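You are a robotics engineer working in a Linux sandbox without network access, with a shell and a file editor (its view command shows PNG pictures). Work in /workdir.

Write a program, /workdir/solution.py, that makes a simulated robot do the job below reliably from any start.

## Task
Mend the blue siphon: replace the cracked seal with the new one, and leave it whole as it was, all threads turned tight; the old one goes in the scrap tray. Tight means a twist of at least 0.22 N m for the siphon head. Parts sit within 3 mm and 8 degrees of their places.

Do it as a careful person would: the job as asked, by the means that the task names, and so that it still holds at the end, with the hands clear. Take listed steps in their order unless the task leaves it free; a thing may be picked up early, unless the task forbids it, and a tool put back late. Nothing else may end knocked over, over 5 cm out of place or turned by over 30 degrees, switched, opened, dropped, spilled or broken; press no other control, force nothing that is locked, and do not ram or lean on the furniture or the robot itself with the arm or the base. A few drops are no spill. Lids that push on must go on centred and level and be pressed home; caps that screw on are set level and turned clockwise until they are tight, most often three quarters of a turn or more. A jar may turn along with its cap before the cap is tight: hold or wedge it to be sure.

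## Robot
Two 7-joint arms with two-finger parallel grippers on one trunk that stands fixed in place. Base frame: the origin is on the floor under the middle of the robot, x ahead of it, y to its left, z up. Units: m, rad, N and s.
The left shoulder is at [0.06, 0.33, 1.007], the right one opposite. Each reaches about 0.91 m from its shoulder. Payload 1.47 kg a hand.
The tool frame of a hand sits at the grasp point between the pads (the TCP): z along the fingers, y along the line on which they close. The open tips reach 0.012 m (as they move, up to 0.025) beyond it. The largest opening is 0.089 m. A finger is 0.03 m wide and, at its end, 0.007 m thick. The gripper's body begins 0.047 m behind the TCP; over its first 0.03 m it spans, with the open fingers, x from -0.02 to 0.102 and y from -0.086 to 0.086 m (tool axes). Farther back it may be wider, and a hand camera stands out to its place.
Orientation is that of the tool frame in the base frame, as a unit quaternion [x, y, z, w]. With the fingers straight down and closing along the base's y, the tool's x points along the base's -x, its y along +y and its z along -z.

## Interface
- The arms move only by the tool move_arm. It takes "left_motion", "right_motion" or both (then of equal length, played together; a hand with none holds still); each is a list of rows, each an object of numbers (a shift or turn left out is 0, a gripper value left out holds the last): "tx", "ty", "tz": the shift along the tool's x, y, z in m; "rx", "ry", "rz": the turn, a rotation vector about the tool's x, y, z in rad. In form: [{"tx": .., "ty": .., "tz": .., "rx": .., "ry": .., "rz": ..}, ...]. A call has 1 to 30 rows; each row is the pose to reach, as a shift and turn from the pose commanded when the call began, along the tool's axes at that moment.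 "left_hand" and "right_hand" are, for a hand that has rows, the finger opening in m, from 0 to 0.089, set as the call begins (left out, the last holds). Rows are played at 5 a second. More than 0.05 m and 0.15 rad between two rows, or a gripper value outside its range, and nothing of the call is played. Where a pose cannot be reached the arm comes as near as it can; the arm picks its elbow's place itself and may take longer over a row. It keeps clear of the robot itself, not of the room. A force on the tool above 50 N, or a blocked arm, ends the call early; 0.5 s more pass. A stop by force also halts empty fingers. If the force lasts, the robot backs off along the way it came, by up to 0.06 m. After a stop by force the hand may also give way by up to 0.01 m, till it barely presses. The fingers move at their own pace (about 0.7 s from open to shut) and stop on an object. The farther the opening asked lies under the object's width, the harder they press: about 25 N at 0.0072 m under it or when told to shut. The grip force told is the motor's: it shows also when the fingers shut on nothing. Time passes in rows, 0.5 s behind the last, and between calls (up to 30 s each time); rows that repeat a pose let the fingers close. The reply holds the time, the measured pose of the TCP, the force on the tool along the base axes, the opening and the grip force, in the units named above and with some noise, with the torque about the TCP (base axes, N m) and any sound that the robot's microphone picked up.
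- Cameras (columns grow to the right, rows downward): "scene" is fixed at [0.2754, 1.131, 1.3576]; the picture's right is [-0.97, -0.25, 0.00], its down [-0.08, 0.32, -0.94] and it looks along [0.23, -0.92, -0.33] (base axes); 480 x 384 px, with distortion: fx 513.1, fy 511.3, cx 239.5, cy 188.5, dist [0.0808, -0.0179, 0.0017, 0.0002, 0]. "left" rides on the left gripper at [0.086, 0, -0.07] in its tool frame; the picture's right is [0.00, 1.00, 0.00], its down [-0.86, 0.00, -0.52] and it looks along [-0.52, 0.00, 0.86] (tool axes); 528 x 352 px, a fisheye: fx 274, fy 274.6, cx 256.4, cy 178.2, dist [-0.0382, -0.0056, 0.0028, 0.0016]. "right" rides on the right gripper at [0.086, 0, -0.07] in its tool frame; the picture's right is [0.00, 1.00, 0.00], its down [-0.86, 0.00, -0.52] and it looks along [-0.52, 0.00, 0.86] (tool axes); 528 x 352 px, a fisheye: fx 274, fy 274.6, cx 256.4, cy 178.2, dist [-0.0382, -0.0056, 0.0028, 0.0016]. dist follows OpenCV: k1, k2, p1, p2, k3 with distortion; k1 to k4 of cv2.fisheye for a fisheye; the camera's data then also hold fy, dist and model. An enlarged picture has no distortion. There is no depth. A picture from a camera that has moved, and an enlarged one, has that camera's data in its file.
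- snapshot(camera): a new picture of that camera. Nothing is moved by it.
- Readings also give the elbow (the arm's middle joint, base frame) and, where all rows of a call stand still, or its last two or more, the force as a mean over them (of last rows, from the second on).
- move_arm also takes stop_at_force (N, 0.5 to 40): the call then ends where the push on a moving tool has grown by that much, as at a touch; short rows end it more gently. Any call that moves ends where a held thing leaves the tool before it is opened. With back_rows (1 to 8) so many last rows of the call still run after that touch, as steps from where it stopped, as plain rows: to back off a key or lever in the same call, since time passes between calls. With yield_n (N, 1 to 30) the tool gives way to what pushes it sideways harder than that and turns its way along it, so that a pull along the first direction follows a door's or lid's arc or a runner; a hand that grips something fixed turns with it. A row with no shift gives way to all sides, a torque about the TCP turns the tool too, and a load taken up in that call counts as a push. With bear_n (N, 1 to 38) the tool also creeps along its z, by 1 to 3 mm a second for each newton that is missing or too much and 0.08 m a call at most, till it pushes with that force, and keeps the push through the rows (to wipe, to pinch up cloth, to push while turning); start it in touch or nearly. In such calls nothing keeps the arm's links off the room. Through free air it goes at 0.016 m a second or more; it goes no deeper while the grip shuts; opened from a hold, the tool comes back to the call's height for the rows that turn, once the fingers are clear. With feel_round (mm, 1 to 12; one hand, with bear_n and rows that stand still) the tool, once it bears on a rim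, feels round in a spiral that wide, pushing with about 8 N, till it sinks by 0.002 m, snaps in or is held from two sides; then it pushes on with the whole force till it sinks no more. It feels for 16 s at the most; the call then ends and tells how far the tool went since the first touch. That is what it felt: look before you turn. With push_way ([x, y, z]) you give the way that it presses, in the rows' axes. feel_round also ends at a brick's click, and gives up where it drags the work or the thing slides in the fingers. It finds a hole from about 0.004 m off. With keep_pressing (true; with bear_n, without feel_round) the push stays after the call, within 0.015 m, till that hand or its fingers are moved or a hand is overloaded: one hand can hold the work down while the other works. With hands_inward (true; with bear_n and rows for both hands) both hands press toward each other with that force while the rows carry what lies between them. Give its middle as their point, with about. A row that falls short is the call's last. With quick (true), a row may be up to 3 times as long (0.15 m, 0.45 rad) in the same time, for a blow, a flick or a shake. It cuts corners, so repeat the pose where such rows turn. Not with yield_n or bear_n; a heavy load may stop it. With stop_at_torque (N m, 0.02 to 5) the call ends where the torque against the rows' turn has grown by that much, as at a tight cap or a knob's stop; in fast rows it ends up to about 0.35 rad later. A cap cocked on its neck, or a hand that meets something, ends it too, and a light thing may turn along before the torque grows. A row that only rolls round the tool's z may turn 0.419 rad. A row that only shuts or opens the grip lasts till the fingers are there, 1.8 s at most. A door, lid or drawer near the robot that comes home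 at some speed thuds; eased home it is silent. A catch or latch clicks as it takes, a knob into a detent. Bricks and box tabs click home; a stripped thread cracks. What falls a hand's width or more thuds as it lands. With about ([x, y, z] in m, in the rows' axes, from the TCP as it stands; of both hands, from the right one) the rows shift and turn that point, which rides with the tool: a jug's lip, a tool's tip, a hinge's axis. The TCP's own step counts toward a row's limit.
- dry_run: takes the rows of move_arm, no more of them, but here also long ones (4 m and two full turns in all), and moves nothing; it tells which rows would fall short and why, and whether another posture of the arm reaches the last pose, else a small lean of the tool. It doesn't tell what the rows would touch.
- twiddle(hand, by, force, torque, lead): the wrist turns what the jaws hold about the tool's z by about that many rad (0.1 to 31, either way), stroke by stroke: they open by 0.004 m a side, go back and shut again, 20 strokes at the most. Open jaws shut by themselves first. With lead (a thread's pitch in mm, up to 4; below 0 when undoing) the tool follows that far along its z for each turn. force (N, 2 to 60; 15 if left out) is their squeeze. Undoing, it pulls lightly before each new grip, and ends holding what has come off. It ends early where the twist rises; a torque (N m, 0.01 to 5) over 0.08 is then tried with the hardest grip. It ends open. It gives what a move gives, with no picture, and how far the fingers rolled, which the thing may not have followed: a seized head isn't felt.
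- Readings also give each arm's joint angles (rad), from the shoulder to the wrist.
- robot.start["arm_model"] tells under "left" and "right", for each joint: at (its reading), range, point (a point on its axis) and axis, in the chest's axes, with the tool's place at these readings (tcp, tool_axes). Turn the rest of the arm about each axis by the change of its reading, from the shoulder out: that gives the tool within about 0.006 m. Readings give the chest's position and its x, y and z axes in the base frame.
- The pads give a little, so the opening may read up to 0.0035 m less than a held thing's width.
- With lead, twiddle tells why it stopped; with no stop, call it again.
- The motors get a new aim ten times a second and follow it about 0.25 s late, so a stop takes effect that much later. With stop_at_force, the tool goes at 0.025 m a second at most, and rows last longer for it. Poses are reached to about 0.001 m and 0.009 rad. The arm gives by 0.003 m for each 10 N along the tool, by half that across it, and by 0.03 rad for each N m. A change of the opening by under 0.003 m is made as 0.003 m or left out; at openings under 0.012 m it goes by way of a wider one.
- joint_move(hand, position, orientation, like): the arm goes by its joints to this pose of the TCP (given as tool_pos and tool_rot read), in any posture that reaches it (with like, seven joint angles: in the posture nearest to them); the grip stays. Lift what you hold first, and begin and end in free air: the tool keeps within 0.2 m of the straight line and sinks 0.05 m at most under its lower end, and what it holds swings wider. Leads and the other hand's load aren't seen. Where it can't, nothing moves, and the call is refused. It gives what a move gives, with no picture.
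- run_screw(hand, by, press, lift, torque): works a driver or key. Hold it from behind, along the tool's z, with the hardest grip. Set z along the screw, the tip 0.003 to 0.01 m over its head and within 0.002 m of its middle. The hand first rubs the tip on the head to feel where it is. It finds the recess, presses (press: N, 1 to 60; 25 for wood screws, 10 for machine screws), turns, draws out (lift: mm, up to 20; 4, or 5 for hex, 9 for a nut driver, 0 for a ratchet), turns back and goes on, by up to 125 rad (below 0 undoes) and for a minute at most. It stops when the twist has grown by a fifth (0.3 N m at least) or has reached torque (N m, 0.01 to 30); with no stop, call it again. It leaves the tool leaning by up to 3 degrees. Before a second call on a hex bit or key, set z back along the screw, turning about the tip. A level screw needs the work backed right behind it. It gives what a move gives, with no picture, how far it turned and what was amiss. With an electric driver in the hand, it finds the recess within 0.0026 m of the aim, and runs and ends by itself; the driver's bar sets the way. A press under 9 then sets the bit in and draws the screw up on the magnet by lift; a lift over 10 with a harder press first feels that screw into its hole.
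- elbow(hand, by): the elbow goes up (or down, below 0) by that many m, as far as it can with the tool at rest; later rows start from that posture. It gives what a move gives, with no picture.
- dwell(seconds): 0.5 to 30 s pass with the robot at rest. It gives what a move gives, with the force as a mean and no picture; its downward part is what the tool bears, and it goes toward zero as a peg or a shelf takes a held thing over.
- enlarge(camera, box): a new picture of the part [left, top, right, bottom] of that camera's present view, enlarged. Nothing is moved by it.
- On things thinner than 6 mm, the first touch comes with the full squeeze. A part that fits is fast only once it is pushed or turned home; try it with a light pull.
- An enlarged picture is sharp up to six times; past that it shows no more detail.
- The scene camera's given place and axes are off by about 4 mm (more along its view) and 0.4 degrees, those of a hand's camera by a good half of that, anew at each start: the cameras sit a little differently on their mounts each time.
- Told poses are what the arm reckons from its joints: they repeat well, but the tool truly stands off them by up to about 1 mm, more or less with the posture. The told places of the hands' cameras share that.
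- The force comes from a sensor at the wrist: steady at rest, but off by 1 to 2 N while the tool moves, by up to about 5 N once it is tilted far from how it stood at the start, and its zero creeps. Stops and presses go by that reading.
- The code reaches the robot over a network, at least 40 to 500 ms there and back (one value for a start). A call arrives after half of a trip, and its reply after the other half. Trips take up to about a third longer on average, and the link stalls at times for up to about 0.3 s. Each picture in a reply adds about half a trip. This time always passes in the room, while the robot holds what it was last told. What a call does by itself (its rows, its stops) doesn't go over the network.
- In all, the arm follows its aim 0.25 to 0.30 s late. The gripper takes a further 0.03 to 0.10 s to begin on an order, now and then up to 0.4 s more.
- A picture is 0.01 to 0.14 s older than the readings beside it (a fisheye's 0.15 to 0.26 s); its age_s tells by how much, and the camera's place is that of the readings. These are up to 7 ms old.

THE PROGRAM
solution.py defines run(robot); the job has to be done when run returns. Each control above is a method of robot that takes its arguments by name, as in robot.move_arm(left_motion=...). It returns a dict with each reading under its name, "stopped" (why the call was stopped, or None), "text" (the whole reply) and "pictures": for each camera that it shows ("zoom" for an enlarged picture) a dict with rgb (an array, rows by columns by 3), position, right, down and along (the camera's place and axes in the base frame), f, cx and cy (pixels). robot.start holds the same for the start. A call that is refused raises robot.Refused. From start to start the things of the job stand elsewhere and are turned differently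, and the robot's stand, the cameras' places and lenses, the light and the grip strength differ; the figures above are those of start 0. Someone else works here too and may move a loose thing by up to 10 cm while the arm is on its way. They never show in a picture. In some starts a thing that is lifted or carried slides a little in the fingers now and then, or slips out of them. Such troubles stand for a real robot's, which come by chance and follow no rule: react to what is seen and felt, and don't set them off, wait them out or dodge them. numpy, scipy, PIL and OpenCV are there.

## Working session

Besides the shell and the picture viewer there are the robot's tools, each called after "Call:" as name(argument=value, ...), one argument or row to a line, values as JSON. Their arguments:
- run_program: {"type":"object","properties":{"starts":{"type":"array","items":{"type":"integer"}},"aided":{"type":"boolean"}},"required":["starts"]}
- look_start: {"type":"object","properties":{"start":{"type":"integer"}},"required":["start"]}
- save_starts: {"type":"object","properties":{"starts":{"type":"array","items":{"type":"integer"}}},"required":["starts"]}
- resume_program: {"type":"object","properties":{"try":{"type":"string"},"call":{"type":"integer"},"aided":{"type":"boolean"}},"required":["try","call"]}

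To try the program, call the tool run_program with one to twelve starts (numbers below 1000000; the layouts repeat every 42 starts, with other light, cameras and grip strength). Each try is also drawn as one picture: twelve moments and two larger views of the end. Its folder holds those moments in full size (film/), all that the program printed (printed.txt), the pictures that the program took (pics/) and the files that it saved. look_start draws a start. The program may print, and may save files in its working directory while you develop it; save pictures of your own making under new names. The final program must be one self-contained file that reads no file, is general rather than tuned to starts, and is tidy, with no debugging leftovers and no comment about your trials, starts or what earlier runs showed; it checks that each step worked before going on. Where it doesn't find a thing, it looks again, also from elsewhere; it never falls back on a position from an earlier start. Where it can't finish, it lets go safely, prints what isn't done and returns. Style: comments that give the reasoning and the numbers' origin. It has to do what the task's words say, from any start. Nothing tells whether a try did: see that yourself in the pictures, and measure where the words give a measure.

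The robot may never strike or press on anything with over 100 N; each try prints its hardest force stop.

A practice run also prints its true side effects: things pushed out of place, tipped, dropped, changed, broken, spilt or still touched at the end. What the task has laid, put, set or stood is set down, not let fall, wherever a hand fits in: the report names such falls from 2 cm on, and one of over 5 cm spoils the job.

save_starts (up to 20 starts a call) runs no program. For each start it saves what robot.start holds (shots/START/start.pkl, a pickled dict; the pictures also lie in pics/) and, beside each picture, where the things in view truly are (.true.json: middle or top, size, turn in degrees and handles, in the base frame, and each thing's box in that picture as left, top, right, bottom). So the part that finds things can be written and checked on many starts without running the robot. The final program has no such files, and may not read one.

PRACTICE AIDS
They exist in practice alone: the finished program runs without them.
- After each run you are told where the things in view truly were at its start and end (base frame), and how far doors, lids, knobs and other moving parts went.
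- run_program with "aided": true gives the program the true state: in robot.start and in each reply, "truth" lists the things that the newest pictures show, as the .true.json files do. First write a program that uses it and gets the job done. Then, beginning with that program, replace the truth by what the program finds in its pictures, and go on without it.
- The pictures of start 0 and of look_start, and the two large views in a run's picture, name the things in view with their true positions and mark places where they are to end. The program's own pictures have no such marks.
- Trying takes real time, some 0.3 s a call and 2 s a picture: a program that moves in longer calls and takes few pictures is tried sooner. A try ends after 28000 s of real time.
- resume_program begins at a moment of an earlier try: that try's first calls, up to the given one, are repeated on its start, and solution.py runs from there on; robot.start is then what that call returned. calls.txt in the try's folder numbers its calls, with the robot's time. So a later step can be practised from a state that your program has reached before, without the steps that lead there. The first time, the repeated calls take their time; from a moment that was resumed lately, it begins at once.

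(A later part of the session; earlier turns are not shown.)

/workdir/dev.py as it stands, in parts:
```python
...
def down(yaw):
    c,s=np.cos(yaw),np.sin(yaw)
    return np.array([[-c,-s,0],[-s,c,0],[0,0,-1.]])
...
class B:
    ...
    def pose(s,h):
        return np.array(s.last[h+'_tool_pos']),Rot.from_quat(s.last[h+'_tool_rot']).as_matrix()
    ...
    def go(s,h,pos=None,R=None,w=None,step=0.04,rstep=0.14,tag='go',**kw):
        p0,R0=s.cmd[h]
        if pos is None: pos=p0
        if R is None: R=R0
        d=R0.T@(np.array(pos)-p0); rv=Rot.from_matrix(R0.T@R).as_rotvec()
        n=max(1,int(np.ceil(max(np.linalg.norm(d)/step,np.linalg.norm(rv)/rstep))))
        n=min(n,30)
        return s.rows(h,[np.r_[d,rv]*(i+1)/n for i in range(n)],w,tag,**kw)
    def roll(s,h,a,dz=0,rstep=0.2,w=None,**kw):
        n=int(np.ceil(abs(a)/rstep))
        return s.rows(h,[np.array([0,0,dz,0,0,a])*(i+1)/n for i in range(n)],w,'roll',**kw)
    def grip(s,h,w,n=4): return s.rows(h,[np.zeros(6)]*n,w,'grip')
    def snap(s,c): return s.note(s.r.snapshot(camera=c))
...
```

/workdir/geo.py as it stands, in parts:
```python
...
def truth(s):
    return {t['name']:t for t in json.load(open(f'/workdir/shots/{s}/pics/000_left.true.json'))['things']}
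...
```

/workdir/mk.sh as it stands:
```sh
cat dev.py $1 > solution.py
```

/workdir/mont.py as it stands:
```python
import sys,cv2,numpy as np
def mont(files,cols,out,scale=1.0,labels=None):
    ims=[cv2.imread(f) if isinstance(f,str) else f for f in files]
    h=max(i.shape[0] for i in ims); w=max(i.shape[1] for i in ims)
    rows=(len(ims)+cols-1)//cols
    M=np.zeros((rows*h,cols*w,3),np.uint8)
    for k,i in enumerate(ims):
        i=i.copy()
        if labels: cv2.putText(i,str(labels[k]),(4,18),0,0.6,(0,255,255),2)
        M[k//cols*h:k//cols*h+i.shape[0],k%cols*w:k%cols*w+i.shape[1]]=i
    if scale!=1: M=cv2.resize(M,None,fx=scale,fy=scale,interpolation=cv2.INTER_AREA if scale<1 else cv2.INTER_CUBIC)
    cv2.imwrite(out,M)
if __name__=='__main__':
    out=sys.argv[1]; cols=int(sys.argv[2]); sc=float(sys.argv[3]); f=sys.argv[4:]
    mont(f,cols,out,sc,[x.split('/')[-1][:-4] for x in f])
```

```bash
cd /workdir; cut -c1-150 runs/011_start5/printed.txt; grep -n "" runs/011_start5/calls.txt | tail -3; python3 mont.py my/a.png 4 0.8 $(ls runs/011_start5/pics/*zoom.png | tail -n 7)
```

```text
go r 234.1 [0.6348 0.0388 0.9889] yaw -110.2 err [0. 0. 0.] [0. 0. 0.] F [0.4, 0.0, -0.2] T [0.0, 0.07, -0.01] w 0.0275 14.4  ['right hand out of reac
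go r 236.8 [0.6581 0.036  0.7911] yaw -113.9 err [0.1 1.  1.1] [ 2. -6.  1.] F [0.3, -0.4, -0.1] T [0.06, 0.04, 0.0] w 0.0275 14.6  []
go r 241.0 [0.6589 0.0357 0.7777] yaw -113.9 err [0.9 0.7 0. ] [ 2. -6.  1.] F [0.4, 0.1, 0.7] T [0.02, 0.0, 0.0] w 0.0275 14.6 stopped in row 18 (rig
grip r 243.5 [0.6589 0.0345 0.7764] yaw -113.9 err [ 0.9 -0.5 -1.3] [ 2. -6.  1.] F [0.3, -0.2, 0.1] T [0.03, 0.05, -0.01] w 0.0454 0.1  []
go r 244.5 [0.6583 0.0349 0.8479] yaw -113.9 err [ 0.3 -0.1 -2.1] [ 2. -6.  1.] F [0.4, 0.2, -0.3] T [-0.04, 0.06, -0.02] w 0.0454 0.2  []
go r 247.0 [ 0.6718 -0.1138  0.8289] yaw -90.2 err [-0.2  0.2 -1.1] [ 3. -3. -3.] F [0.3, 0.0, 0.2] T [-0.01, 0.04, -0.01] w 0.0496 0.0  []
go r 250.9 [ 0.6719 -0.1144  0.776 ] yaw -90.2 err [-0.1 -0.4 -1.5] [ 3. -3. -3.] F [0.2, -0.1, 0.0] T [0.02, 0.02, -0.01] w 0.0496 0.1  []
grip r 252.6 [ 0.6721 -0.1144  0.7765] yaw -90.2 err [ 0.1 -0.4 -1. ] [ 3. -3. -3.] F [0.6, 0.1, 1.1] T [0.01, 0.02, -0.01] w 0.0282 10.6  []
go r 254.5 [ 0.6717 -0.1141  0.9794] yaw -90.2 err [-0.3 -0.1 -0.6] [ 3. -3. -3.] F [0.1, -0.5, 0.1] T [0.08, 0.01, 0.0] w 0.0282 10.4  []
go r 256.4 [0.5149 0.0622 0.9784] yaw -90.3 err [-0.1 -0.2 -1.6] [ 1. -4. -6.] F [0.3, -0.4, -0.2] T [0.04, 0.04, -0.01] w 0.0282 10.8  []
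    siphon flask [0.516, 0.063, 0.829] [0.088, 0.088, 0.178] -116.0 0 [0.74, 0.918]
    new seal [0.514, 0.063, 0.955] [0.034, 0.034, 0.018] -67.0 0 [0.946, 0.964]
    brass valve [0.585, -0.091, 0.752] [0.021, 0.021, 0.025] -116.0 0 [0.74, 0.765]
    siphon head [0.49, -0.12, 0.775] [0.117, 0.052, 0.07] -94.0 0 [0.74, 0.81]
    cracked seal [0.659, 0.036, 0.753] [0.034, 0.034, 0.018] -139.0 0 [0.744, 0.762]
go r 257.5 [0.5149 0.063  0.956 ] yaw -90.2 err [-0.1  0.6 -1. ] [ 3. -6. -3.] F [0.1, 0.0, -0.2] T [0.0, 0.03, 0.0] w 0.0282 10.1  []
 r 258.7 [0.5157 0.0629 0.9544] yaw -90.2 err [ 0.7  0.5 -1.6] [ 3. -3. -3.] F [0.5, -0.3, 0.3] T [0.06, 0.07, 0.0] w 0.0282 10.5  []
 r 259.9 [0.5156 0.0628 0.9534] yaw -90.2 err [ 0.6  0.4 -1.6] [ 3. -3. -3.] F [0.3, -0.2, 0.2] T [0.03, 0.04, 0.0] w 0.0282 9.9  []
 r 261.2 [0.5157 0.0629 0.9523] yaw -90.2 err [ 0.7  0.5 -1.7] [ 3. -3. -3.] F [0.1, -0.4, 0.1] T [0.06, 0.02, 0.0] w 0.0282 10.6  []
 r 262.4 [0.5157 0.0624 0.951 ] yaw -90.2 err [ 0.7  0.  -2. ] [ 3. -3. -3.] F [0.1, -0.3, 0.0] T [0.05, 0.01, -0.01] w 0.0282 9.8  []
 r 263.7 [0.5157 0.0627 0.9499] yaw -90.2 err [ 0.7  0.3 -2.1] [ 3. -3. -3.] F [0.2, -0.4, 0.0] T [0.07, 0.03, 0.0] w 0.0282 9.9  []
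 r 264.9 [0.5157 0.0627 0.9501] yaw -90.2 err [ 0.7  0.3 -0.9] [ 3. -3. -3.] F [0.2, -0.2, 0.0] T [0.04, 0.03, 0.0] w 0.0282 10.7  []
 r 266.1 [0.5148 0.0632 0.9486] yaw -90.2 err [-0.2  0.8 -1.4] [ 3. -3. -3.] F [0.3, -0.6, 0.1] T [0.09, 0.04, -0.01] w 0.0282 10.6  []
 r 267.4 [0.5146 0.0631 0.9473] yaw -90.2 err [-0.4  0.7 -1.7] [ 3. -3. -3.] F [0.2, -0.2, 0.1] T [0.03, 0.03, -0.01] w 0.0282 9.7  []
 r 268.6 [0.5149 0.0629 0.9465] yaw -90.2 err [-0.1  0.5 -1.5] [ 3. -3. -3.] F [0.2, -0.4, 0.5] T [0.05, 0.04, -0.01] w 0.0282 10.6  []
 r 269.9 [0.5148 0.0629 0.9454] yaw -90.2 err [-0.2  0.5 -1.6] [ 3. -3. -3.] F [0.5, -0.4, 0.2] T [0.06, 0.07, -0.01] w 0.0282 10.4  []
 r 271.1 [0.5149 0.0631 0.9441] yaw -90.2 err [-0.1  0.7 -1.9] [ 3. -3. -3.] F [0.5, -0.5, 0.1] T [0.07, 0.07, -0.01] w 0.0282 10.2  []
 r 272.4 [0.5148 0.0631 0.9436] yaw -90.2 err [-0.2  0.7 -1.4] [ 3. -3. -3.] F [-0.2, -0.5, 0.7] T [0.05, 0.02, 0.0] w 0.0282 10.2  []
 r 273.6 [0.5149 0.0631 0.9436] yaw -90.2 err [-0.1  0.7 -0.4] [ 3. -3. -3.] F [0.0, -0.8, 2.4] T [0.07, 0.06, -0.01] w 0.0282 11.0  []
 r 274.8 [0.5149 0.0631 0.9436] yaw -90.2 err [-0.1  0.7  0.6] [ 3. -3. -3.] F [-0.9, -1.2, 4.1] T [0.07, 0.02, 0.0] w 0.0285 11.5  []
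 r 276.1 [0.5149 0.0632 0.9436] yaw -90.2 err [-0.1  0.8  1.6] [ 3. -3. -3.] F [-1.6, -1.9, 5.6] T [0.04, 0.04, 0.01] w 0.0285 10.8  []
grip r 278.1 [0.5148 0.0632 0.9436] yaw -90.2 err [-0.2  0.8  1.6] [ 3. -3. -3.] F [0.1, -0.5, 0.0] T [0.07, 0.02, -0.01] w 0.0496 0.1  []
go r 279.2 [0.5151 0.0629 0.9835] yaw -90.2 err [ 0.1  0.5 -1.5] [ 3. -3. -3.] F [0.3, -0.2, 0.0] T [0.03, 0.04, -0.01] w 0.0496 0.1  []
    siphon flask [0.515, 0.063, 0.829] [0.088, 0.088, 0.178] -116.0 0 [0.74, 0.918]
    new seal [0.515, 0.063, 0.92] [0.034, 0.034, 0.018] -67.0 0 [0.911, 0.929]
    brass valve [0.585, -0.091, 0.752] [0.021, 0.021, 0.025] -116.0 0 [0.74, 0.765]
    siphon head [0.49, -0.12, 0.775] [0.117, 0.052, 0.07] -94.0 0 [0.74, 0.81]
    cracked seal [0.659, 0.036, 0.753] [0.034, 0.034, 0.018] -139.0 0 [0.744, 0.762]
go r 281.2 [ 0.5849 -0.0915  0.9838] yaw -90.2 err [-0.1 -0.5 -1.2] [ 3. -3. -3.] F [0.1, -0.1, 0.0] T [0.01, 0.01, 0.0] w 0.0355 0.1  []
go r 282.9 [ 0.5848 -0.091   0.7993] yaw -90.2 err [-0.2  0.  -0.7] [ 3. -3. -3.] F [0.2, -0.2, 0.3] T [0.03, 0.04, -0.01] w 0.0355 0.1  []
go r 284.7 [ 0.5854 -0.0907  0.7726] yaw -90.2 err [ 0.4  0.3 -1.4] [ 3. -3. -3.] F [0.5, -0.3, 0.2] T [0.05, 0.07, 0.0] w 0.0355 0.1  []
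grip r 286.4 [ 0.5854 -0.0907  0.7726] yaw -90.2 err [ 0.4  0.3 -1.4] [ 3. -3. -3.] F [0.4, -0.2, 0.3] T [0.04, 0.07, 0.0] w 0.0208 28.0  []
go r 288.2 [ 0.5844 -0.0906  0.9833] yaw -90.2 err [-0.6  0.4 -1.7] [ 1. -1. -3.] F [0.1, -0.3, -0.3] T [0.05, 0.01, -0.01] w 0.0208 27.8  []
go r 290.0 [0.5156 0.0628 0.9839] yaw -90.3 err [ 0.6  0.4 -1.1] [ 1. -4. -6.] F [0.2, -0.5, -0.1] T [0.06, 0.02, -0.01] w 0.0208 27.8  []
    siphon flask [0.515, 0.063, 0.829] [0.088, 0.088, 0.178] -116.0 0 [0.74, 0.918]
    new seal [0.515, 0.063, 0.92] [0.034, 0.034, 0.018] -67.0 0 [0.911, 0.929]
    brass valve [0.515, 0.064, 0.963] [0.021, 0.021, 0.025] -116.0 0 [0.951, 0.976]
    siphon head [0.49, -0.12, 0.775] [0.117, 0.052, 0.07] -94.0 0 [0.74, 0.81]
    cracked seal [0.659, 0.036, 0.753] [0.034, 0.034, 0.018] -139.0 0 [0.744, 0.762]
go r 291.3 [0.5148 0.0624 0.9647] yaw -90.2 err [-0.2  0.  -1.3] [ 3. -3. -3.] F [0.0, -0.1, 0.0] T [0.02, 0.0, 0.0] w 0.0208 27.5  []
 r 292.5 [0.5146 0.0627 0.9635] yaw -90.2 err [-0.4  0.3 -1.5] [ 3. -3. -3.] F [0.5, -0.1, -0.1] T [0.02, 0.07, 0.0] w 0.0208 27.9  []
 r 293.8 [0.5146 0.0627 0.9624] yaw -90.2 err [-0.4  0.3 -1.6] [ 3. -3. -3.] F [0.2, -0.2, -0.4] T [0.03, 0.02, -0.01] w 0.0208 27.3  []
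 r 295.0 [0.5147 0.0627 0.9614] yaw -90.2 err [-0.3  0.3 -1.6] [ 3. -3. -3.] F [0.2, -0.2, 0.0] T [0.03, 0.03, 0.0] w 0.0208 28.0  []
 r 296.2 [0.5147 0.0627 0.9601] yaw -90.2 err [-0.3  0.3 -1.9] [ 3. -3. -3.] F [0.0, -0.1, -0.2] T [0.02, 0.0, 0.0] w 0.0208 28.1  []
 r 297.5 [0.5148 0.0629 0.9593] yaw -90.2 err [-0.2  0.5 -1.7] [ 3. -3. -3.] F [0.1, -0.1, -0.1] T [0.01, 0.02, 0.0] w 0.0208 28.0  []
 r 298.9 [0.5146 0.0631 0.9582] yaw -90.2 err [-0.4  0.7 -1.8] [ 3. -3. -3.] F [0.2, -0.1, -0.3] T [0.01, 0.02, 0.0] w 0.0208 28.2  []
 r 300.1 [0.5148 0.0631 0.9572] yaw -90.2 err [-0.2  0.7 -1.8] [ 3. -3. -3.] F [0.3, 0.0, -0.1] T [0.0, 0.04, 0.0] w 0.0208 27.8  []
 r 301.4 [0.5148 0.0631 0.9561] yaw -90.2 err [-0.2  0.7 -1.9] [ 3. -3. -3.] F [0.2, -0.1, -0.1] T [0.01, 0.02, 0.0] w 0.0208 27.9  []
 r 302.6 [0.5148 0.0631 0.9562] yaw -90.2 err [-0.2  0.7 -0.8] [ 3. -3. -3.] F [0.2, -0.3, -0.1] T [0.04, 0.02, 0.0] w 0.0208 28.2  []
 r 303.9 [0.5149 0.0633 0.9558] yaw -90.2 err [-0.1  0.9 -0.2] [ 3. -3. -3.] F [-0.4, -0.8, 2.5] T [0.06, 0.02, 0.01] w 0.0208 28.2  []
 r 305.1 [0.5149 0.0633 0.9558] yaw -90.2 err [-0.1  0.9  0.8] [ 3. -3. -3.] F [-0.4, -1.3, 4.1] T [0.04, 0.08, 0.0] w 0.0208 27.8  []
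grip r 307.2 [0.5149 0.0633 0.9558] yaw -90.2 err [-0.1  0.9  0.8] [ 3. -3. -3.] F [0.4, -0.1, 0.1] T [0.01, 0.05, 0.0] w 0.0397 0.2  []
go r 308.2 [0.5149 0.063  0.9934] yaw -90.2 err [-0.1  0.6 -1.6] [ 3. -3. -3.] F [0.3, -0.2, -0.3] T [0.04, 0.03, 0.0] w 0.0397 0.1  []
    siphon flask [0.515, 0.063, 0.829] [0.088, 0.088, 0.178] -116.0 0 [0.74, 0.918]
    new seal [0.515, 0.063, 0.92] [0.034, 0.034, 0.018] -67.0 0 [0.911, 0.929]
    brass valve [0.515, 0.064, 0.936] [0.021, 0.021, 0.025] -116.0 0 [0.923, 0.948]
    siphon head [0.49, -0.12, 0.775] [0.117, 0.052, 0.07] -94.0 0 [0.74, 0.81]
    cracked seal [0.659, 0.036, 0.753] [0.034, 0.034, 0.018] -139.0 0 [0.744, 0.762]
go r 310.9 [ 0.4894 -0.1194  0.9934] yaw -94.0 err [-0.6  0.6 -1.6] [-0. -3.  0.] F [0.3, 0.0, 0.0] T [0.01, 0.03, 0.0] w 0.0742 0.1  []
go r 312.4 [ 0.4906 -0.1195  0.848 ] yaw -94.0 err [ 0.6  0.5 -2. ] [-2. -4.  0.] F [0.4, -0.1, 0.3] T [0.02, 0.06, 0.0] w 0.0742 0.0  []
go r 315.7 [ 0.4904 -0.1196  0.7807] yaw -94.0 err [ 0.4  0.4 -2.3] [-0. -3.  0.] F [0.5, -0.4, 0.0] T [0.05, 0.07, 0.0] w 0.0742 0.0  []
grip r 317.5 [ 0.4914 -0.119   0.7829] yaw -94.0 err [ 1.4  1.  -0.1] [-0. -3.  0.] F [0.1, -0.3, 4.1] T [0.07, 0.15, 0.0] w 0.0486 27.5  []
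go r 319.4 [ 0.4896 -0.1193  1.0086] yaw -94.0 err [-0.4  0.7 -1.4] [-0. -3.  0.] F [0.6, -0.1, -0.6] T [0.02, 0.08, -0.01] w 0.0486 27.7  []
go r 322.2 [0.5152 0.0631 1.0084] yaw -10.2 err [ 0.2  0.7 -1.6] [ 2. -4. -4.] F [0.5, 0.2, -0.7] T [-0.03, 0.06, -0.01] w 0.0486 27.1  []
    siphon flask [0.515, 0.063, 0.829] [0.088, 0.088, 0.178] -116.0 0 [0.74, 0.918]
    new seal [0.515, 0.063, 0.92] [0.034, 0.034, 0.018] -67.0 0 [0.911, 0.929]
    brass valve [0.515, 0.064, 0.936] [0.021, 0.021, 0.025] -116.0 0 [0.923, 0.948]
    siphon head [0.516, 0.063, 1.0] [0.117, 0.052, 0.07] -10.0 0 [0.965, 1.035]
    cracked seal [0.659, 0.036, 0.753] [0.034, 0.034, 0.018] -139.0 0 [0.744, 0.762]
235:235 322.2 s move_arm
236:236 322.3 s snapshot
237:237 322.4 s enlarge
```

View /workdir/my/a.png

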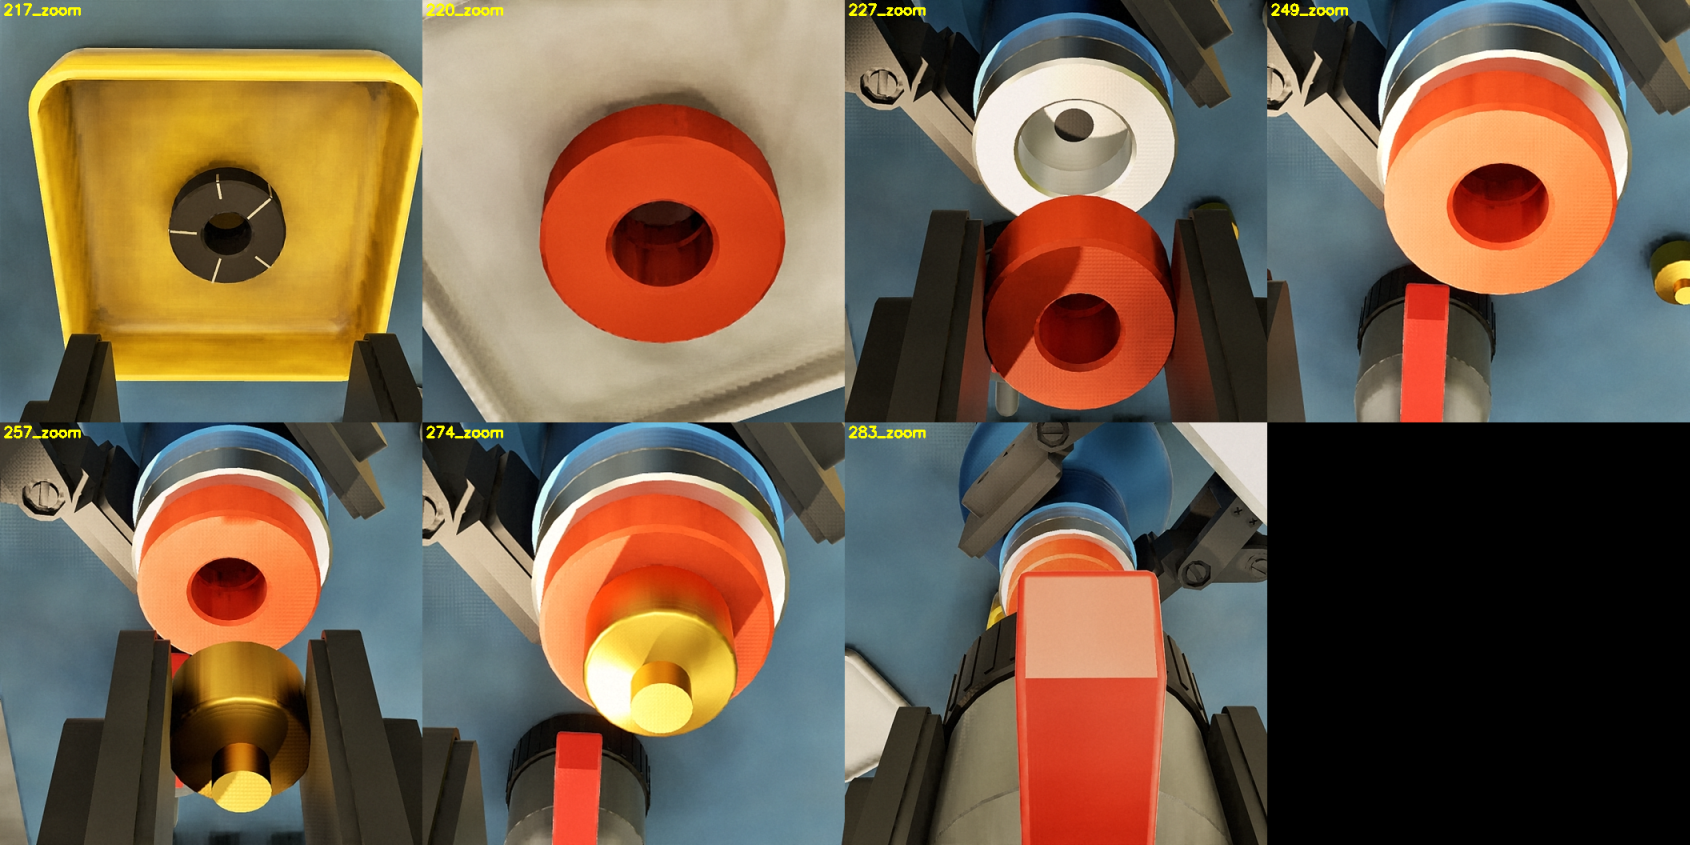

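```bash
cd /workdir; cat > e7.py <<'E'
def run(robot):
    b=B(robot)
    F=np.array([0.5150,0.0626,0]); R=down(np.radians(-10))
    b.go('right',F+[0,0,0.975],R)
    b.go('right',F+[0,0,0.94],R,step=0.002,stop_at_force=3)
    b.snap('scene'); print(b.truth['siphon head'])
    for k in range(7):
        for i in range(4):
            fz=b.last['right_contact_force'][2]
            dz=np.clip((3.0-fz)*0.0003,-0.001,0.001)+0.000375
            r=b.roll('right',np.pi/4,dz=dz,rstep=0.1,stop_at_torque=0.3)
            if r['stopped']: break
        b.snap('scene'); print(b.truth['siphon head'],b.truth['siphon flask']['yaw'])
        if r['stopped']: print(r['text']); break
        z=b.pose('right')[0][2]; R=b.cmd['right'][1]
        b.grip('right',0.075)
        b.go('right',F+[0,0,z+0.06],R)
        b.roll('right',-np.pi,rstep=0.4)
        b.go('right',F+[0,0,z],b.cmd['right'][1])
        b.grip('right',0.03)
E
sh mk.sh e7.py; python3 - <<'E'
from geo import *
for s in range(42):
    t=truth(s); P=[t['siphon flask']['centre'],t['new seal']['centre'],t['scrap']['top']]
    print(s,'  '.join('%s L%.2f R%.2f'%(n,np.hypot(p[0]-.06,p[1]-.33),np.hypot(p[0]-.06,p[1]+.33)) for n,p in zip(('flask','seal','tray'),P)), ' f-s %.2f f-t %.2f'%(np.hypot(*(np.array(P[0])-P[1])[:2]),np.hypot(*(np.array(P[0])-P[2])[:2])))
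E
```

```text
0 flask L0.64 R0.65  seal L0.62 R0.50  tray L0.65 R0.80  f-s 0.16 f-t 0.16
1 flask L0.50 R0.56  seal L0.59 R0.47  tray L0.64 R0.70  f-s 0.14 f-t 0.17
2 flask L0.46 R0.68  seal L0.66 R0.62  tray L0.64 R0.83  f-s 0.25 f-t 0.19
3 flask L0.57 R0.57  seal L0.73 R0.64  tray L0.67 R0.77  f-s 0.16 f-t 0.20
4 flask L0.49 R0.65  seal L0.58 R0.45  tray L0.61 R0.76  f-s 0.25 f-t 0.13
5 flask L0.53 R0.60  seal L0.75 R0.64  tray L0.67 R0.70  f-s 0.23 f-t 0.15
6 flask L0.56 R0.51  seal L0.71 R0.45  tray L0.77 R0.66  f-s 0.18 f-t 0.22
7 flask L0.53 R0.50  seal L0.62 R0.36  tray L0.62 R0.63  f-s 0.18 f-t 0.14
8 flask L0.58 R0.63  seal L0.71 R0.61  tray L0.72 R0.75  f-s 0.15 f-t 0.15
9 flask L0.46 R0.48  seal L0.60 R0.38  tray L0.61 R0.58  f-s 0.17 f-t 0.16
10 flask L0.43 R0.62  seal L0.65 R0.52  tray L0.56 R0.72  f-s 0.28 f-t 0.14
11 flask L0.61 R0.65  seal L0.79 R0.72  tray L0.70 R0.84  f-s 0.18 f-t 0.18
12 flask L0.60 R0.45  seal L0.76 R0.47  tray L0.68 R0.62  f-s 0.16 f-t 0.17
13 flask L0.47 R0.66  seal L0.59 R0.50  tray L0.61 R0.76  f-s 0.23 f-t 0.14
14 flask L0.53 R0.68  seal L0.59 R0.52  tray L0.67 R0.76  f-s 0.20 f-t 0.14
15 flask L0.52 R0.41  seal L0.60 R0.35  tray L0.62 R0.54  f-s 0.11 f-t 0.15
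16 flask L0.46 R0.52  seal L0.64 R0.55  tray L0.59 R0.64  f-s 0.18 f-t 0.16
17 flask L0.64 R0.65  seal L0.77 R0.73  tray L0.72 R0.81  f-s 0.13 f-t 0.16
18 flask L0.73 R0.67  seal L0.82 R0.58  tray L0.62 R0.49  f-s 0.19 f-t 0.18
19 flask L0.48 R0.60  seal L0.71 R0.55  tray L0.66 R0.65  f-s 0.27 f-t 0.19
20 flask L0.53 R0.49  seal L0.65 R0.46  tray L0.64 R0.70  f-s 0.14 f-t 0.21
21 flask L0.56 R0.66  seal L0.79 R0.67  tray L0.72 R0.81  f-s 0.27 f-t 0.17
22 flask L0.57 R0.55  seal L0.71 R0.69  tray L0.67 R0.77  f-s 0.16 f-t 0.21
23 flask L0.46 R0.58  seal L0.55 R0.47  tray L0.60 R0.72  f-s 0.15 f-t 0.18
24 flask L0.51 R0.67  seal L0.58 R0.55  tray L0.65 R0.80  f-s 0.17 f-t 0.16
25 flask L0.62 R0.64  seal L0.67 R0.56  tray L0.70 R0.84  f-s 0.12 f-t 0.20
26 flask L0.76 R0.66  seal L0.71 R0.47  tray L0.59 R0.53  f-s 0.20 f-t 0.18
27 flask L0.72 R0.58  seal L0.71 R0.40  tray L0.58 R0.45  f-s 0.20 f-t 0.16
28 flask L0.58 R0.65  seal L0.66 R0.53  tray L0.73 R0.78  f-s 0.18 f-t 0.16
29 flask L0.60 R0.69  seal L0.71 R0.68  tray L0.72 R0.81  f-s 0.13 f-t 0.13
30 flask L0.57 R0.55  seal L0.72 R0.66  tray L0.67 R0.77  f-s 0.16 f-t 0.21
31 flask L0.55 R0.63  seal L0.72 R0.57  tray L0.72 R0.81  f-s 0.23 f-t 0.20
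32 flask L0.54 R0.53  seal L0.69 R0.66  tray L0.62 R0.73  f-s 0.17 f-t 0.20
33 flask L0.57 R0.53  seal L0.72 R0.50  tray L0.72 R0.67  f-s 0.18 f-t 0.17
34 flask L0.59 R0.49  seal L0.74 R0.53  tray L0.67 R0.67  f-s 0.15 f-t 0.18
35 flask L0.71 R0.63  seal L0.81 R0.62  tray L0.73 R0.78  f-s 0.14 f-t 0.16
36 flask L0.39 R0.58  seal L0.54 R0.54  tray L0.54 R0.75  f-s 0.17 f-t 0.20
37 flask L0.71 R0.58  seal L0.86 R0.64  tray L0.82 R0.73  f-s 0.16 f-t 0.15
38 flask L0.52 R0.50  seal L0.64 R0.39  tray L0.72 R0.63  f-s 0.19 f-t 0.20
39 flask L0.57 R0.53  seal L0.71 R0.49  tray L0.72 R0.67  f-s 0.18 f-t 0.18
40 flask L0.57 R0.69  seal L0.61 R0.57  tray L0.70 R0.84  f-s 0.16 f-t 0.16
41 flask L0.58 R0.62  seal L0.63 R0.51  tray L0.65 R0.80  f-s 0.15 f-t 0.18
```

Call:
resume_program(
  try="011_start5",
  call=235,
  aided=true,
)

```text
start 5: the program ran to its end; ended at 424 s after 58 calls; force stops 0; side effects: ss bottle is still touched; ss head is still touched; picture: runs/012_start5/film.png
truly, at the start (base frame, m): siphon flask middle [0.515, 0.063, 0.829], turned -113.0 degrees; new seal middle [0.661, -0.113, 0.753], turned -63.0 degrees; siphon head middle [0.515, 0.063, 0.938], turned -113.0 degrees; scrap top [0.658, 0.035, 0.744], turned 66.0 degrees
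truly, at the end (base frame, m): siphon flask middle [0.515, 0.062, 0.829], turned -116.0 degrees; siphon head middle [0.515, 0.062, 0.938], turned -3.0 degrees; cracked seal middle [0.659, 0.036, 0.753], turned -139.0 degrees; scrap top [0.658, 0.035, 0.744], turned 66.0 degrees; scrap tray middle [0.658, 0.035, 0.754], turned 66.0 degrees; spares dish middle [0.672, -0.114, 0.746], turned -67.0 degrees; grate bar middle [0.52, -0.33, 0.757], turned 0.0 degrees; grate bar middle [0.484, -0.33, 0.757], turned 0.0 degrees; grate bar middle [0.556, -0.33, 0.757], turned 0.0 degrees; grate bar middle [0.592, -0.33, 0.757], turned 0.0 degrees; bar rest middle [0.61, -0.33, 0.746], turned -90.0 degrees; grate bar middle [0.628, -0.33, 0.757], turned 0.0 degrees; grate bar middle [0.664, -0.33, 0.757], turned 0.0 degrees
5, 0.063, 0.94], 'size': [0.117, 0.052, 0.07], 'yaw': 171.0, 'tilt': 0, 'foot_top_z': [0.904, 0.975]} -116.0
grip r 408.5 [0.5149 0.0622 0.9463] yaw 169.8 err [-0.1 -0.4  0.1] [ 2. -0. -4.] F [0.1, 0.1, 0.0] T [-0.02, 0.01, 0.0] w 0.0752 0.0  []
go r 409.6 [0.5146 0.0624 1.0063] yaw 169.8 err [-0.4 -0.2 -1.2] [-0. -0. -4.] F [0.2, -0.1, -0.3] T [0.01, 0.02, 0.0] w 0.0752 0.0  []
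roll r 411.8 [0.515  0.0621 1.0071] yaw -9.8 err [ 0.  -0.5 -0.4] [ 2. -2.  4.] F [0.2, 0.0, -0.1] T [0.0, 0.03, 0.0] w 0.0752 0.0  []
go r 413.0 [0.5147 0.0624 0.9468] yaw -10.1 err [-0.3 -0.2 -0.7] [-2.  2. -2.] F [0.3, 0.1, -0.3] T [0.0, 0.03, 0.0] w 0.0752 0.0  []
grip r 414.8 [0.5146 0.0628 0.9475] yaw -10.1 err [-0.4  0.2  0. ] [-2.  2. -2.] F [0.1, 0.4, 0.3] T [0.0, 0.03, 0.0] w 0.0486 28.0  []
roll r 417.1 [0.5147 0.0631 0.9472] yaw -54.8 err [-0.3  0.5  0.9] [3. 1. 4.] F [1.3, 1.9, 2.2] T [0.04, 0.06, 0.04] w 0.0486 28.3  []
roll r 419.3 [0.5151 0.0625 0.947 ] yaw -100.1 err [ 0.1 -0.1  1.3] [ 3. -0. -2.] F [2.1, 2.7, 2.2] T [-0.02, -0.01, 0.05] w 0.0486 28.1  []
roll r 421.6 [0.5158 0.0626 0.9466] yaw -144.8 err [0.8 0.  1.5] [ 3. -1.  3.] F [2.7, 2.4, 2.9] T [0.07, 0.06, 0.02] w 0.0486 27.9  []
roll r 423.9 [0.5162 0.0619 0.9461] yaw 176.0 err [0. 0. 0.] [0. 0. 0.] F [1.5, 2.4, 0.3] T [0.02, 0.06, -0.38] w 0.0486 27.8 stopped in row 8 (right hand): the torque grew by the amount asked; the commanded pose is  []
{'name': 'siphon head', 'centre': [0.515, 0.062, 0.938], 'size': [0.117, 0.052, 0.07], 'yaw': -3.0, 'tilt': 0, 'foot_top_z': [0.903, 0.973]} -116.0
time: 423.9
left_tool_pos: [0.5128, 0.0653, 0.8828]
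left_tool_rot: [0.327, 0.628, -0.325, 0.626]
left_contact_force: [-2.4, -0.3, 0.2]
left_ft_torque: [-0.01, 0.1, 0.33]
left_grip_width: 0.0416
left_gripper_force: 27.5
left_joint angles: [1.873, -2.021, -1.89, 2.225, -3.046, 0.077, -2.213]
left_elbow: [0.1839, 0.5599, 0.8649]
right_tool_pos: [0.5162, 0.0619, 0.9461]
right_tool_rot: [0.999, -0.035, 0.0, -0.001]
right_contact_force: [1.5, 2.4, 0.3]
right_ft_torque: [0.02, 0.06, -0.38]
right_grip_width: 0.0486
right_gripper_force: 27.8
right_joint angles: [0.927, 0.476, -0.281, 1.48, 0.138, 1.203, 0.695]
right_elbow: [0.1788, -0.1951, 1.2439]
right joints allow a turn about the tool's z of: [2.618, -4.014]
chest position: [-0.0, 0.0001, 1.007]
chest axes: [[1.0, 0.0, 0.0], [0.0, 1.0, -0.0001], [0.0, 0.0001, 1.0]]
stopped in row 8 (right hand): the torque grew by the amount asked; the commanded pose is now the measured one
```

```bash
cd /workdir; cut -c1-170 runs/012_start5/printed.txt | grep -v "^go r\|^left_\|^chest"
```

```text
{'name': 'siphon head', 'centre': [0.516, 0.063, 0.947], 'size': [0.117, 0.052, 0.07], 'yaw': -10.0, 'tilt': 0, 'foot_top_z': [0.912, 0.982]}
roll r 329.6 [0.5151 0.063  0.9545] yaw -54.9 err [0.1 0.4 0.7] [1. 2. 2.] F [0.6, 1.1, 1.7] T [-0.03, 0.02, 0.01] w 0.0486 28.1  []
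roll r 332.0 [0.515  0.0627 0.9544] yaw -100.0 err [0.  0.1 1.4] [-0. -3.  0.] F [2.4, 1.9, 2.1] T [0.06, -0.05, 0.04] w 0.0486 28.1  []
roll r 334.2 [0.5154 0.0626 0.954 ] yaw -145.1 err [0.4 0.  1.6] [ 1. -2. -2.] F [2.7, 1.2, 2.5] T [0.03, 0.06, 0.04] w 0.0486 28.4  []
roll r 336.5 [0.5156 0.0622 0.9534] yaw 170.0 err [ 0.6 -0.4  1.6] [ 2. -2.  0.] F [2.5, 1.6, 2.6] T [0.02, 0.03, 0.03] w 0.0486 27.4  []
{'name': 'siphon head', 'centre': [0.515, 0.063, 0.946], 'size': [0.117, 0.052, 0.07], 'yaw': 170.0, 'tilt': 0, 'foot_top_z': [0.91, 0.981]} -116.0
grip r 338.7 [0.5158 0.0622 0.9534] yaw 170.0 err [ 0.8 -0.4  1.6] [ 2. -0.  0.] F [0.1, -0.5, 0.0] T [0.08, 0.02, 0.0] w 0.0752 0.0  []
roll r 342.0 [0.5146 0.0621 1.0134] yaw -9.6 err [-0.4 -0.5  0. ] [-4.  0.  6.] F [0.3, -0.2, 0.1] T [0.03, 0.03, -0.01] w 0.0752 0.1  []
grip r 345.3 [0.515  0.0626 0.9535] yaw -9.9 err [0.  0.  0.1] [-2. -2.  2.] F [0.5, 0.7, 0.9] T [0.07, 0.03, -0.02] w 0.0486 28.3  []
roll r 347.6 [0.5151 0.0626 0.9532] yaw -54.8 err [0.1 0.  0.8] [-0. -0.  4.] F [0.7, 1.9, 1.7] T [0.09, -0.05, -0.01] w 0.0486 27.9  []
roll r 349.8 [0.5151 0.0629 0.9526] yaw -100.0 err [0.1 0.3 1. ] [-0. -3.  0.] F [2.1, 0.8, 2.5] T [0.0, 0.01, 0.04] w 0.0486 27.8  []
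roll r 352.1 [0.5152 0.0626 0.9523] yaw -145.0 err [0.2 0.  1.2] [ 1. -4.  0.] F [2.7, 1.1, 2.6] T [0.04, 0.06, 0.02] w 0.0486 28.0  []
roll r 354.3 [0.5157 0.0624 0.9519] yaw 170.2 err [ 0.7 -0.2  1.3] [ 2. -2.  4.] F [3.0, 0.5, 2.5] T [0.04, 0.05, 0.02] w 0.0486 28.1  []
{'name': 'siphon head', 'centre': [0.515, 0.062, 0.944], 'size': [0.117, 0.052, 0.07], 'yaw': -9.0, 'tilt': 0, 'foot_top_z': [0.909, 0.979]} -116.0
grip r 356.1 [0.5147 0.0625 0.9506] yaw 170.1 err [-0.3 -0.1 -0. ] [-2.  2.  2.] F [0.3, 0.0, -0.1] T [0.0, 0.03, 0.0] w 0.0752 0.2  []
roll r 359.3 [0.5147 0.0622 1.0119] yaw -9.8 err [-0.3 -0.4  0. ] [-2.  4.  4.] F [0.3, -0.3, 0.0] T [0.05, 0.04, -0.01] w 0.0752 0.1  []
grip r 362.2 [0.5144 0.0625 0.9521] yaw -10.0 err [-0.6 -0.1  0.2] [0. 4. 0.] F [0.7, 1.1, 0.4] T [0.05, 0.01, -0.02] w 0.0486 28.2  []
roll r 364.5 [0.5149 0.0631 0.9516] yaw -55.0 err [-0.1  0.5  0.9] [ 4.  3. -0.] F [0.9, 1.2, 2.5] T [0.17, 0.05, 0.05] w 0.0486 28.0  []
roll r 366.7 [0.5148 0.0626 0.9514] yaw -100.1 err [-0.2  0.   1.2] [ 4. -5. -2.] F [2.4, 2.8, 1.1] T [0.02, -0.03, 0.05] w 0.0486 27.6  []
roll r 368.9 [0.5157 0.0625 0.951 ] yaw -145.0 err [ 0.7 -0.1  1.7] [ 1. -4.  0.] F [2.5, 2.1, 2.9] T [0.02, 0.04, 0.04] w 0.0486 28.2  []
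roll r 371.2 [0.516  0.062  0.9506] yaw 170.1 err [ 1.  -0.6  1.7] [ 2. -2.  2.] F [3.3, 0.9, 3.8] T [-0.01, 0.04, 0.03] w 0.0486 28.4  []
{'name': 'siphon head', 'centre': [0.515, 0.063, 0.943], 'size': [0.117, 0.052, 0.07], 'yaw': 171.0, 'tilt': 0, 'foot_top_z': [0.907, 0.978]} -116.0
grip r 374.2 [0.5165 0.0624 0.9507] yaw 170.4 err [ 1.5 -0.2  1.8] [-0. -0.  6.] F [0.2, -0.1, 0.0] T [0.02, 0.03, 0.01] w 0.0752 0.0  []
roll r 377.7 [0.5145 0.0625 1.0105] yaw -9.9 err [-0.5 -0.1 -0.1] [-6. -1.  2.] F [0.5, -0.4, 0.3] T [0.06, 0.07, 0.01] w 0.0752 0.0  []
grip r 380.7 [0.5145 0.0626 0.9504] yaw -10.0 err [-0.5  0.  -0.2] [-2.  0.  0.] F [1.1, -0.2, 0.0] T [0.16, 0.04, 0.01] w 0.0486 28.2  []
roll r 383.0 [0.515 0.063 0.95 ] yaw -54.9 err [0.  0.4 0.7] [-0. -0.  1.] F [1.0, 0.6, 2.0] T [0.08, 0.1, 0.01] w 0.0486 28.2  []
roll r 385.2 [0.5152 0.0627 0.9497] yaw -99.8 err [0.2 0.1 1. ] [ 1. -2.  3.] F [2.2, 2.3, 2.0] T [0.05, 0.1, 0.05] w 0.0486 27.8  []
roll r 387.4 [0.5159 0.063  0.9494] yaw -145.2 err [0.9 0.4 1.4] [-1. -3. -3.] F [2.7, 1.4, 3.0] T [0.25, 0.04, 0.04] w 0.0486 27.9  []
roll r 389.7 [0.516 0.062 0.949] yaw 170.0 err [ 1.  -0.6  1.4] [ 2. -4.  0.] F [2.7, 1.3, 2.5] T [0.02, 0.05, 0.04] w 0.0486 27.6  []
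{'name': 'siphon head', 'centre': [0.515, 0.062, 0.941], 'size': [0.117, 0.052, 0.07], 'yaw': -9.0, 'tilt': 0, 'foot_top_z': [0.906, 0.976]} -116.0
grip r 391.6 [0.515  0.0621 0.9475] yaw 170.2 err [ 0.  -0.5 -0.1] [-2.  0.  4.] F [0.1, -0.3, 0.1] T [0.05, 0.02, 0.01] w 0.0752 0.0  []
roll r 394.9 [0.515  0.0627 1.0087] yaw -9.6 err [ 0.   0.1 -0.3] [-0. -4.  6.] F [0.2, -0.4, 0.3] T [0.06, 0.03, 0.01] w 0.0752 0.0  []
grip r 397.8 [0.5147 0.0624 0.9489] yaw -10.0 err [-0.3 -0.2 -0.1] [-2.  0.  0.] F [0.5, 0.9, 0.7] T [0.03, 0.09, 0.0] w 0.0486 28.0  []
roll r 400.0 [0.5149 0.0627 0.9485] yaw -55.0 err [-0.1  0.1  0.6] [-0. -0. -0.] F [1.2, 2.2, 1.4] T [0.05, -0.03, 0.03] w 0.0486 27.9  []
roll r 402.3 [0.515  0.0626 0.9482] yaw -100.1 err [0.  0.  1.1] [ 1. -2. -2.] F [2.0, 2.3, 2.4] T [0.02, -0.03, 0.04] w 0.0486 28.0  []
roll r 404.5 [0.5158 0.0625 0.9479] yaw -145.1 err [ 0.8 -0.1  1.4] [ 1. -4. -2.] F [2.5, 2.0, 3.3] T [0.07, 0.08, 0.05] w 0.0486 27.4  []
roll r 406.8 [0.5161 0.0621 0.9475] yaw 169.8 err [ 1.1 -0.5  1.3] [ 2. -0. -4.] F [2.6, 0.5, 2.2] T [0.01, -0.19, 0.02] w 0.0486 28.2  []
{'name': 'siphon head', 'centre': [0.515, 0.063, 0.94], 'size': [0.117, 0.052, 0.07], 'yaw': 171.0, 'tilt': 0, 'foot_top_z': [0.904, 0.975]} -116.0
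grip r 408.5 [0.5149 0.0622 0.9463] yaw 169.8 err [-0.1 -0.4  0.1] [ 2. -0. -4.] F [0.1, 0.1, 0.0] T [-0.02, 0.01, 0.0] w 0.0752 0.0  []
roll r 411.8 [0.515  0.0621 1.0071] yaw -9.8 err [ 0.  -0.5 -0.4] [ 2. -2.  4.] F [0.2, 0.0, -0.1] T [0.0, 0.03, 0.0] w 0.0752 0.0  []
grip r 414.8 [0.5146 0.0628 0.9475] yaw -10.1 err [-0.4  0.2  0. ] [-2.  2. -2.] F [0.1, 0.4, 0.3] T [0.0, 0.03, 0.0] w 0.0486 28.0  []
roll r 417.1 [0.5147 0.0631 0.9472] yaw -54.8 err [-0.3  0.5  0.9] [3. 1. 4.] F [1.3, 1.9, 2.2] T [0.04, 0.06, 0.04] w 0.0486 28.3  []
roll r 419.3 [0.5151 0.0625 0.947 ] yaw -100.1 err [ 0.1 -0.1  1.3] [ 3. -0. -2.] F [2.1, 2.7, 2.2] T [-0.02, -0.01, 0.05] w 0.0486 28.1  []
roll r 421.6 [0.5158 0.0626 0.9466] yaw -144.8 err [0.8 0.  1.5] [ 3. -1.  3.] F [2.7, 2.4, 2.9] T [0.07, 0.06, 0.02] w 0.0486 27.9  []
roll r 423.9 [0.5162 0.0619 0.9461] yaw 176.0 err [0. 0. 0.] [0. 0. 0.] F [1.5, 2.4, 0.3] T [0.02, 0.06, -0.38] w 0.0486 27.8 stopped in row 8 (right hand): the torque gr
{'name': 'siphon head', 'centre': [0.515, 0.062, 0.938], 'size': [0.117, 0.052, 0.07], 'yaw': -3.0, 'tilt': 0, 'foot_top_z': [0.903, 0.973]} -116.0
time: 423.9
right_tool_pos: [0.5162, 0.0619, 0.9461]
right_tool_rot: [0.999, -0.035, 0.0, -0.001]
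right_contact_force: [1.5, 2.4, 0.3]
right_ft_torque: [0.02, 0.06, -0.38]
right_grip_width: 0.0486
right_gripper_force: 27.8
right_joint angles: [0.927, 0.476, -0.281, 1.48, 0.138, 1.203, 0.695]
right_elbow: [0.1788, -0.1951, 1.2439]
right joints allow a turn about the tool's z of: [2.618, -4.014]
stopped in row 8 (right hand): the torque grew by the amount asked; the commanded pose is now the measured one
```

```bash
cd /workdir
grep -n "move_arm" runs/012_start5/calls.txt | tail -6; cat > e8.py <<'E'
def run(robot):
    b=B(robot)
    b.roll('right',np.radians(8),rstep=0.05)
    for i in range(20):
        r=b.roll('right',np.radians(2),rstep=0.02)
        if abs(r['right_ft_torque'][2])>0.6: break
    b.snap('scene'); print(b.truth['siphon head'],b.truth['siphon flask']['yaw'])
    b.grip('right',0.07)
    b.snap('scene'); print(b.truth['siphon head'],b.truth['siphon flask']['yaw'])
    b.grip('right',0.03)
    for i in range(12):
        r=b.roll('right',np.radians(-3),rstep=0.02)
E
sh mk.sh e8.py
```

```text
287:287 413.0 s move_arm
288:288 414.8 s move_arm
289:289 417.1 s move_arm
290:290 419.3 s move_arm
291:291 421.6 s move_arm
292:292 423.9 s move_arm
```

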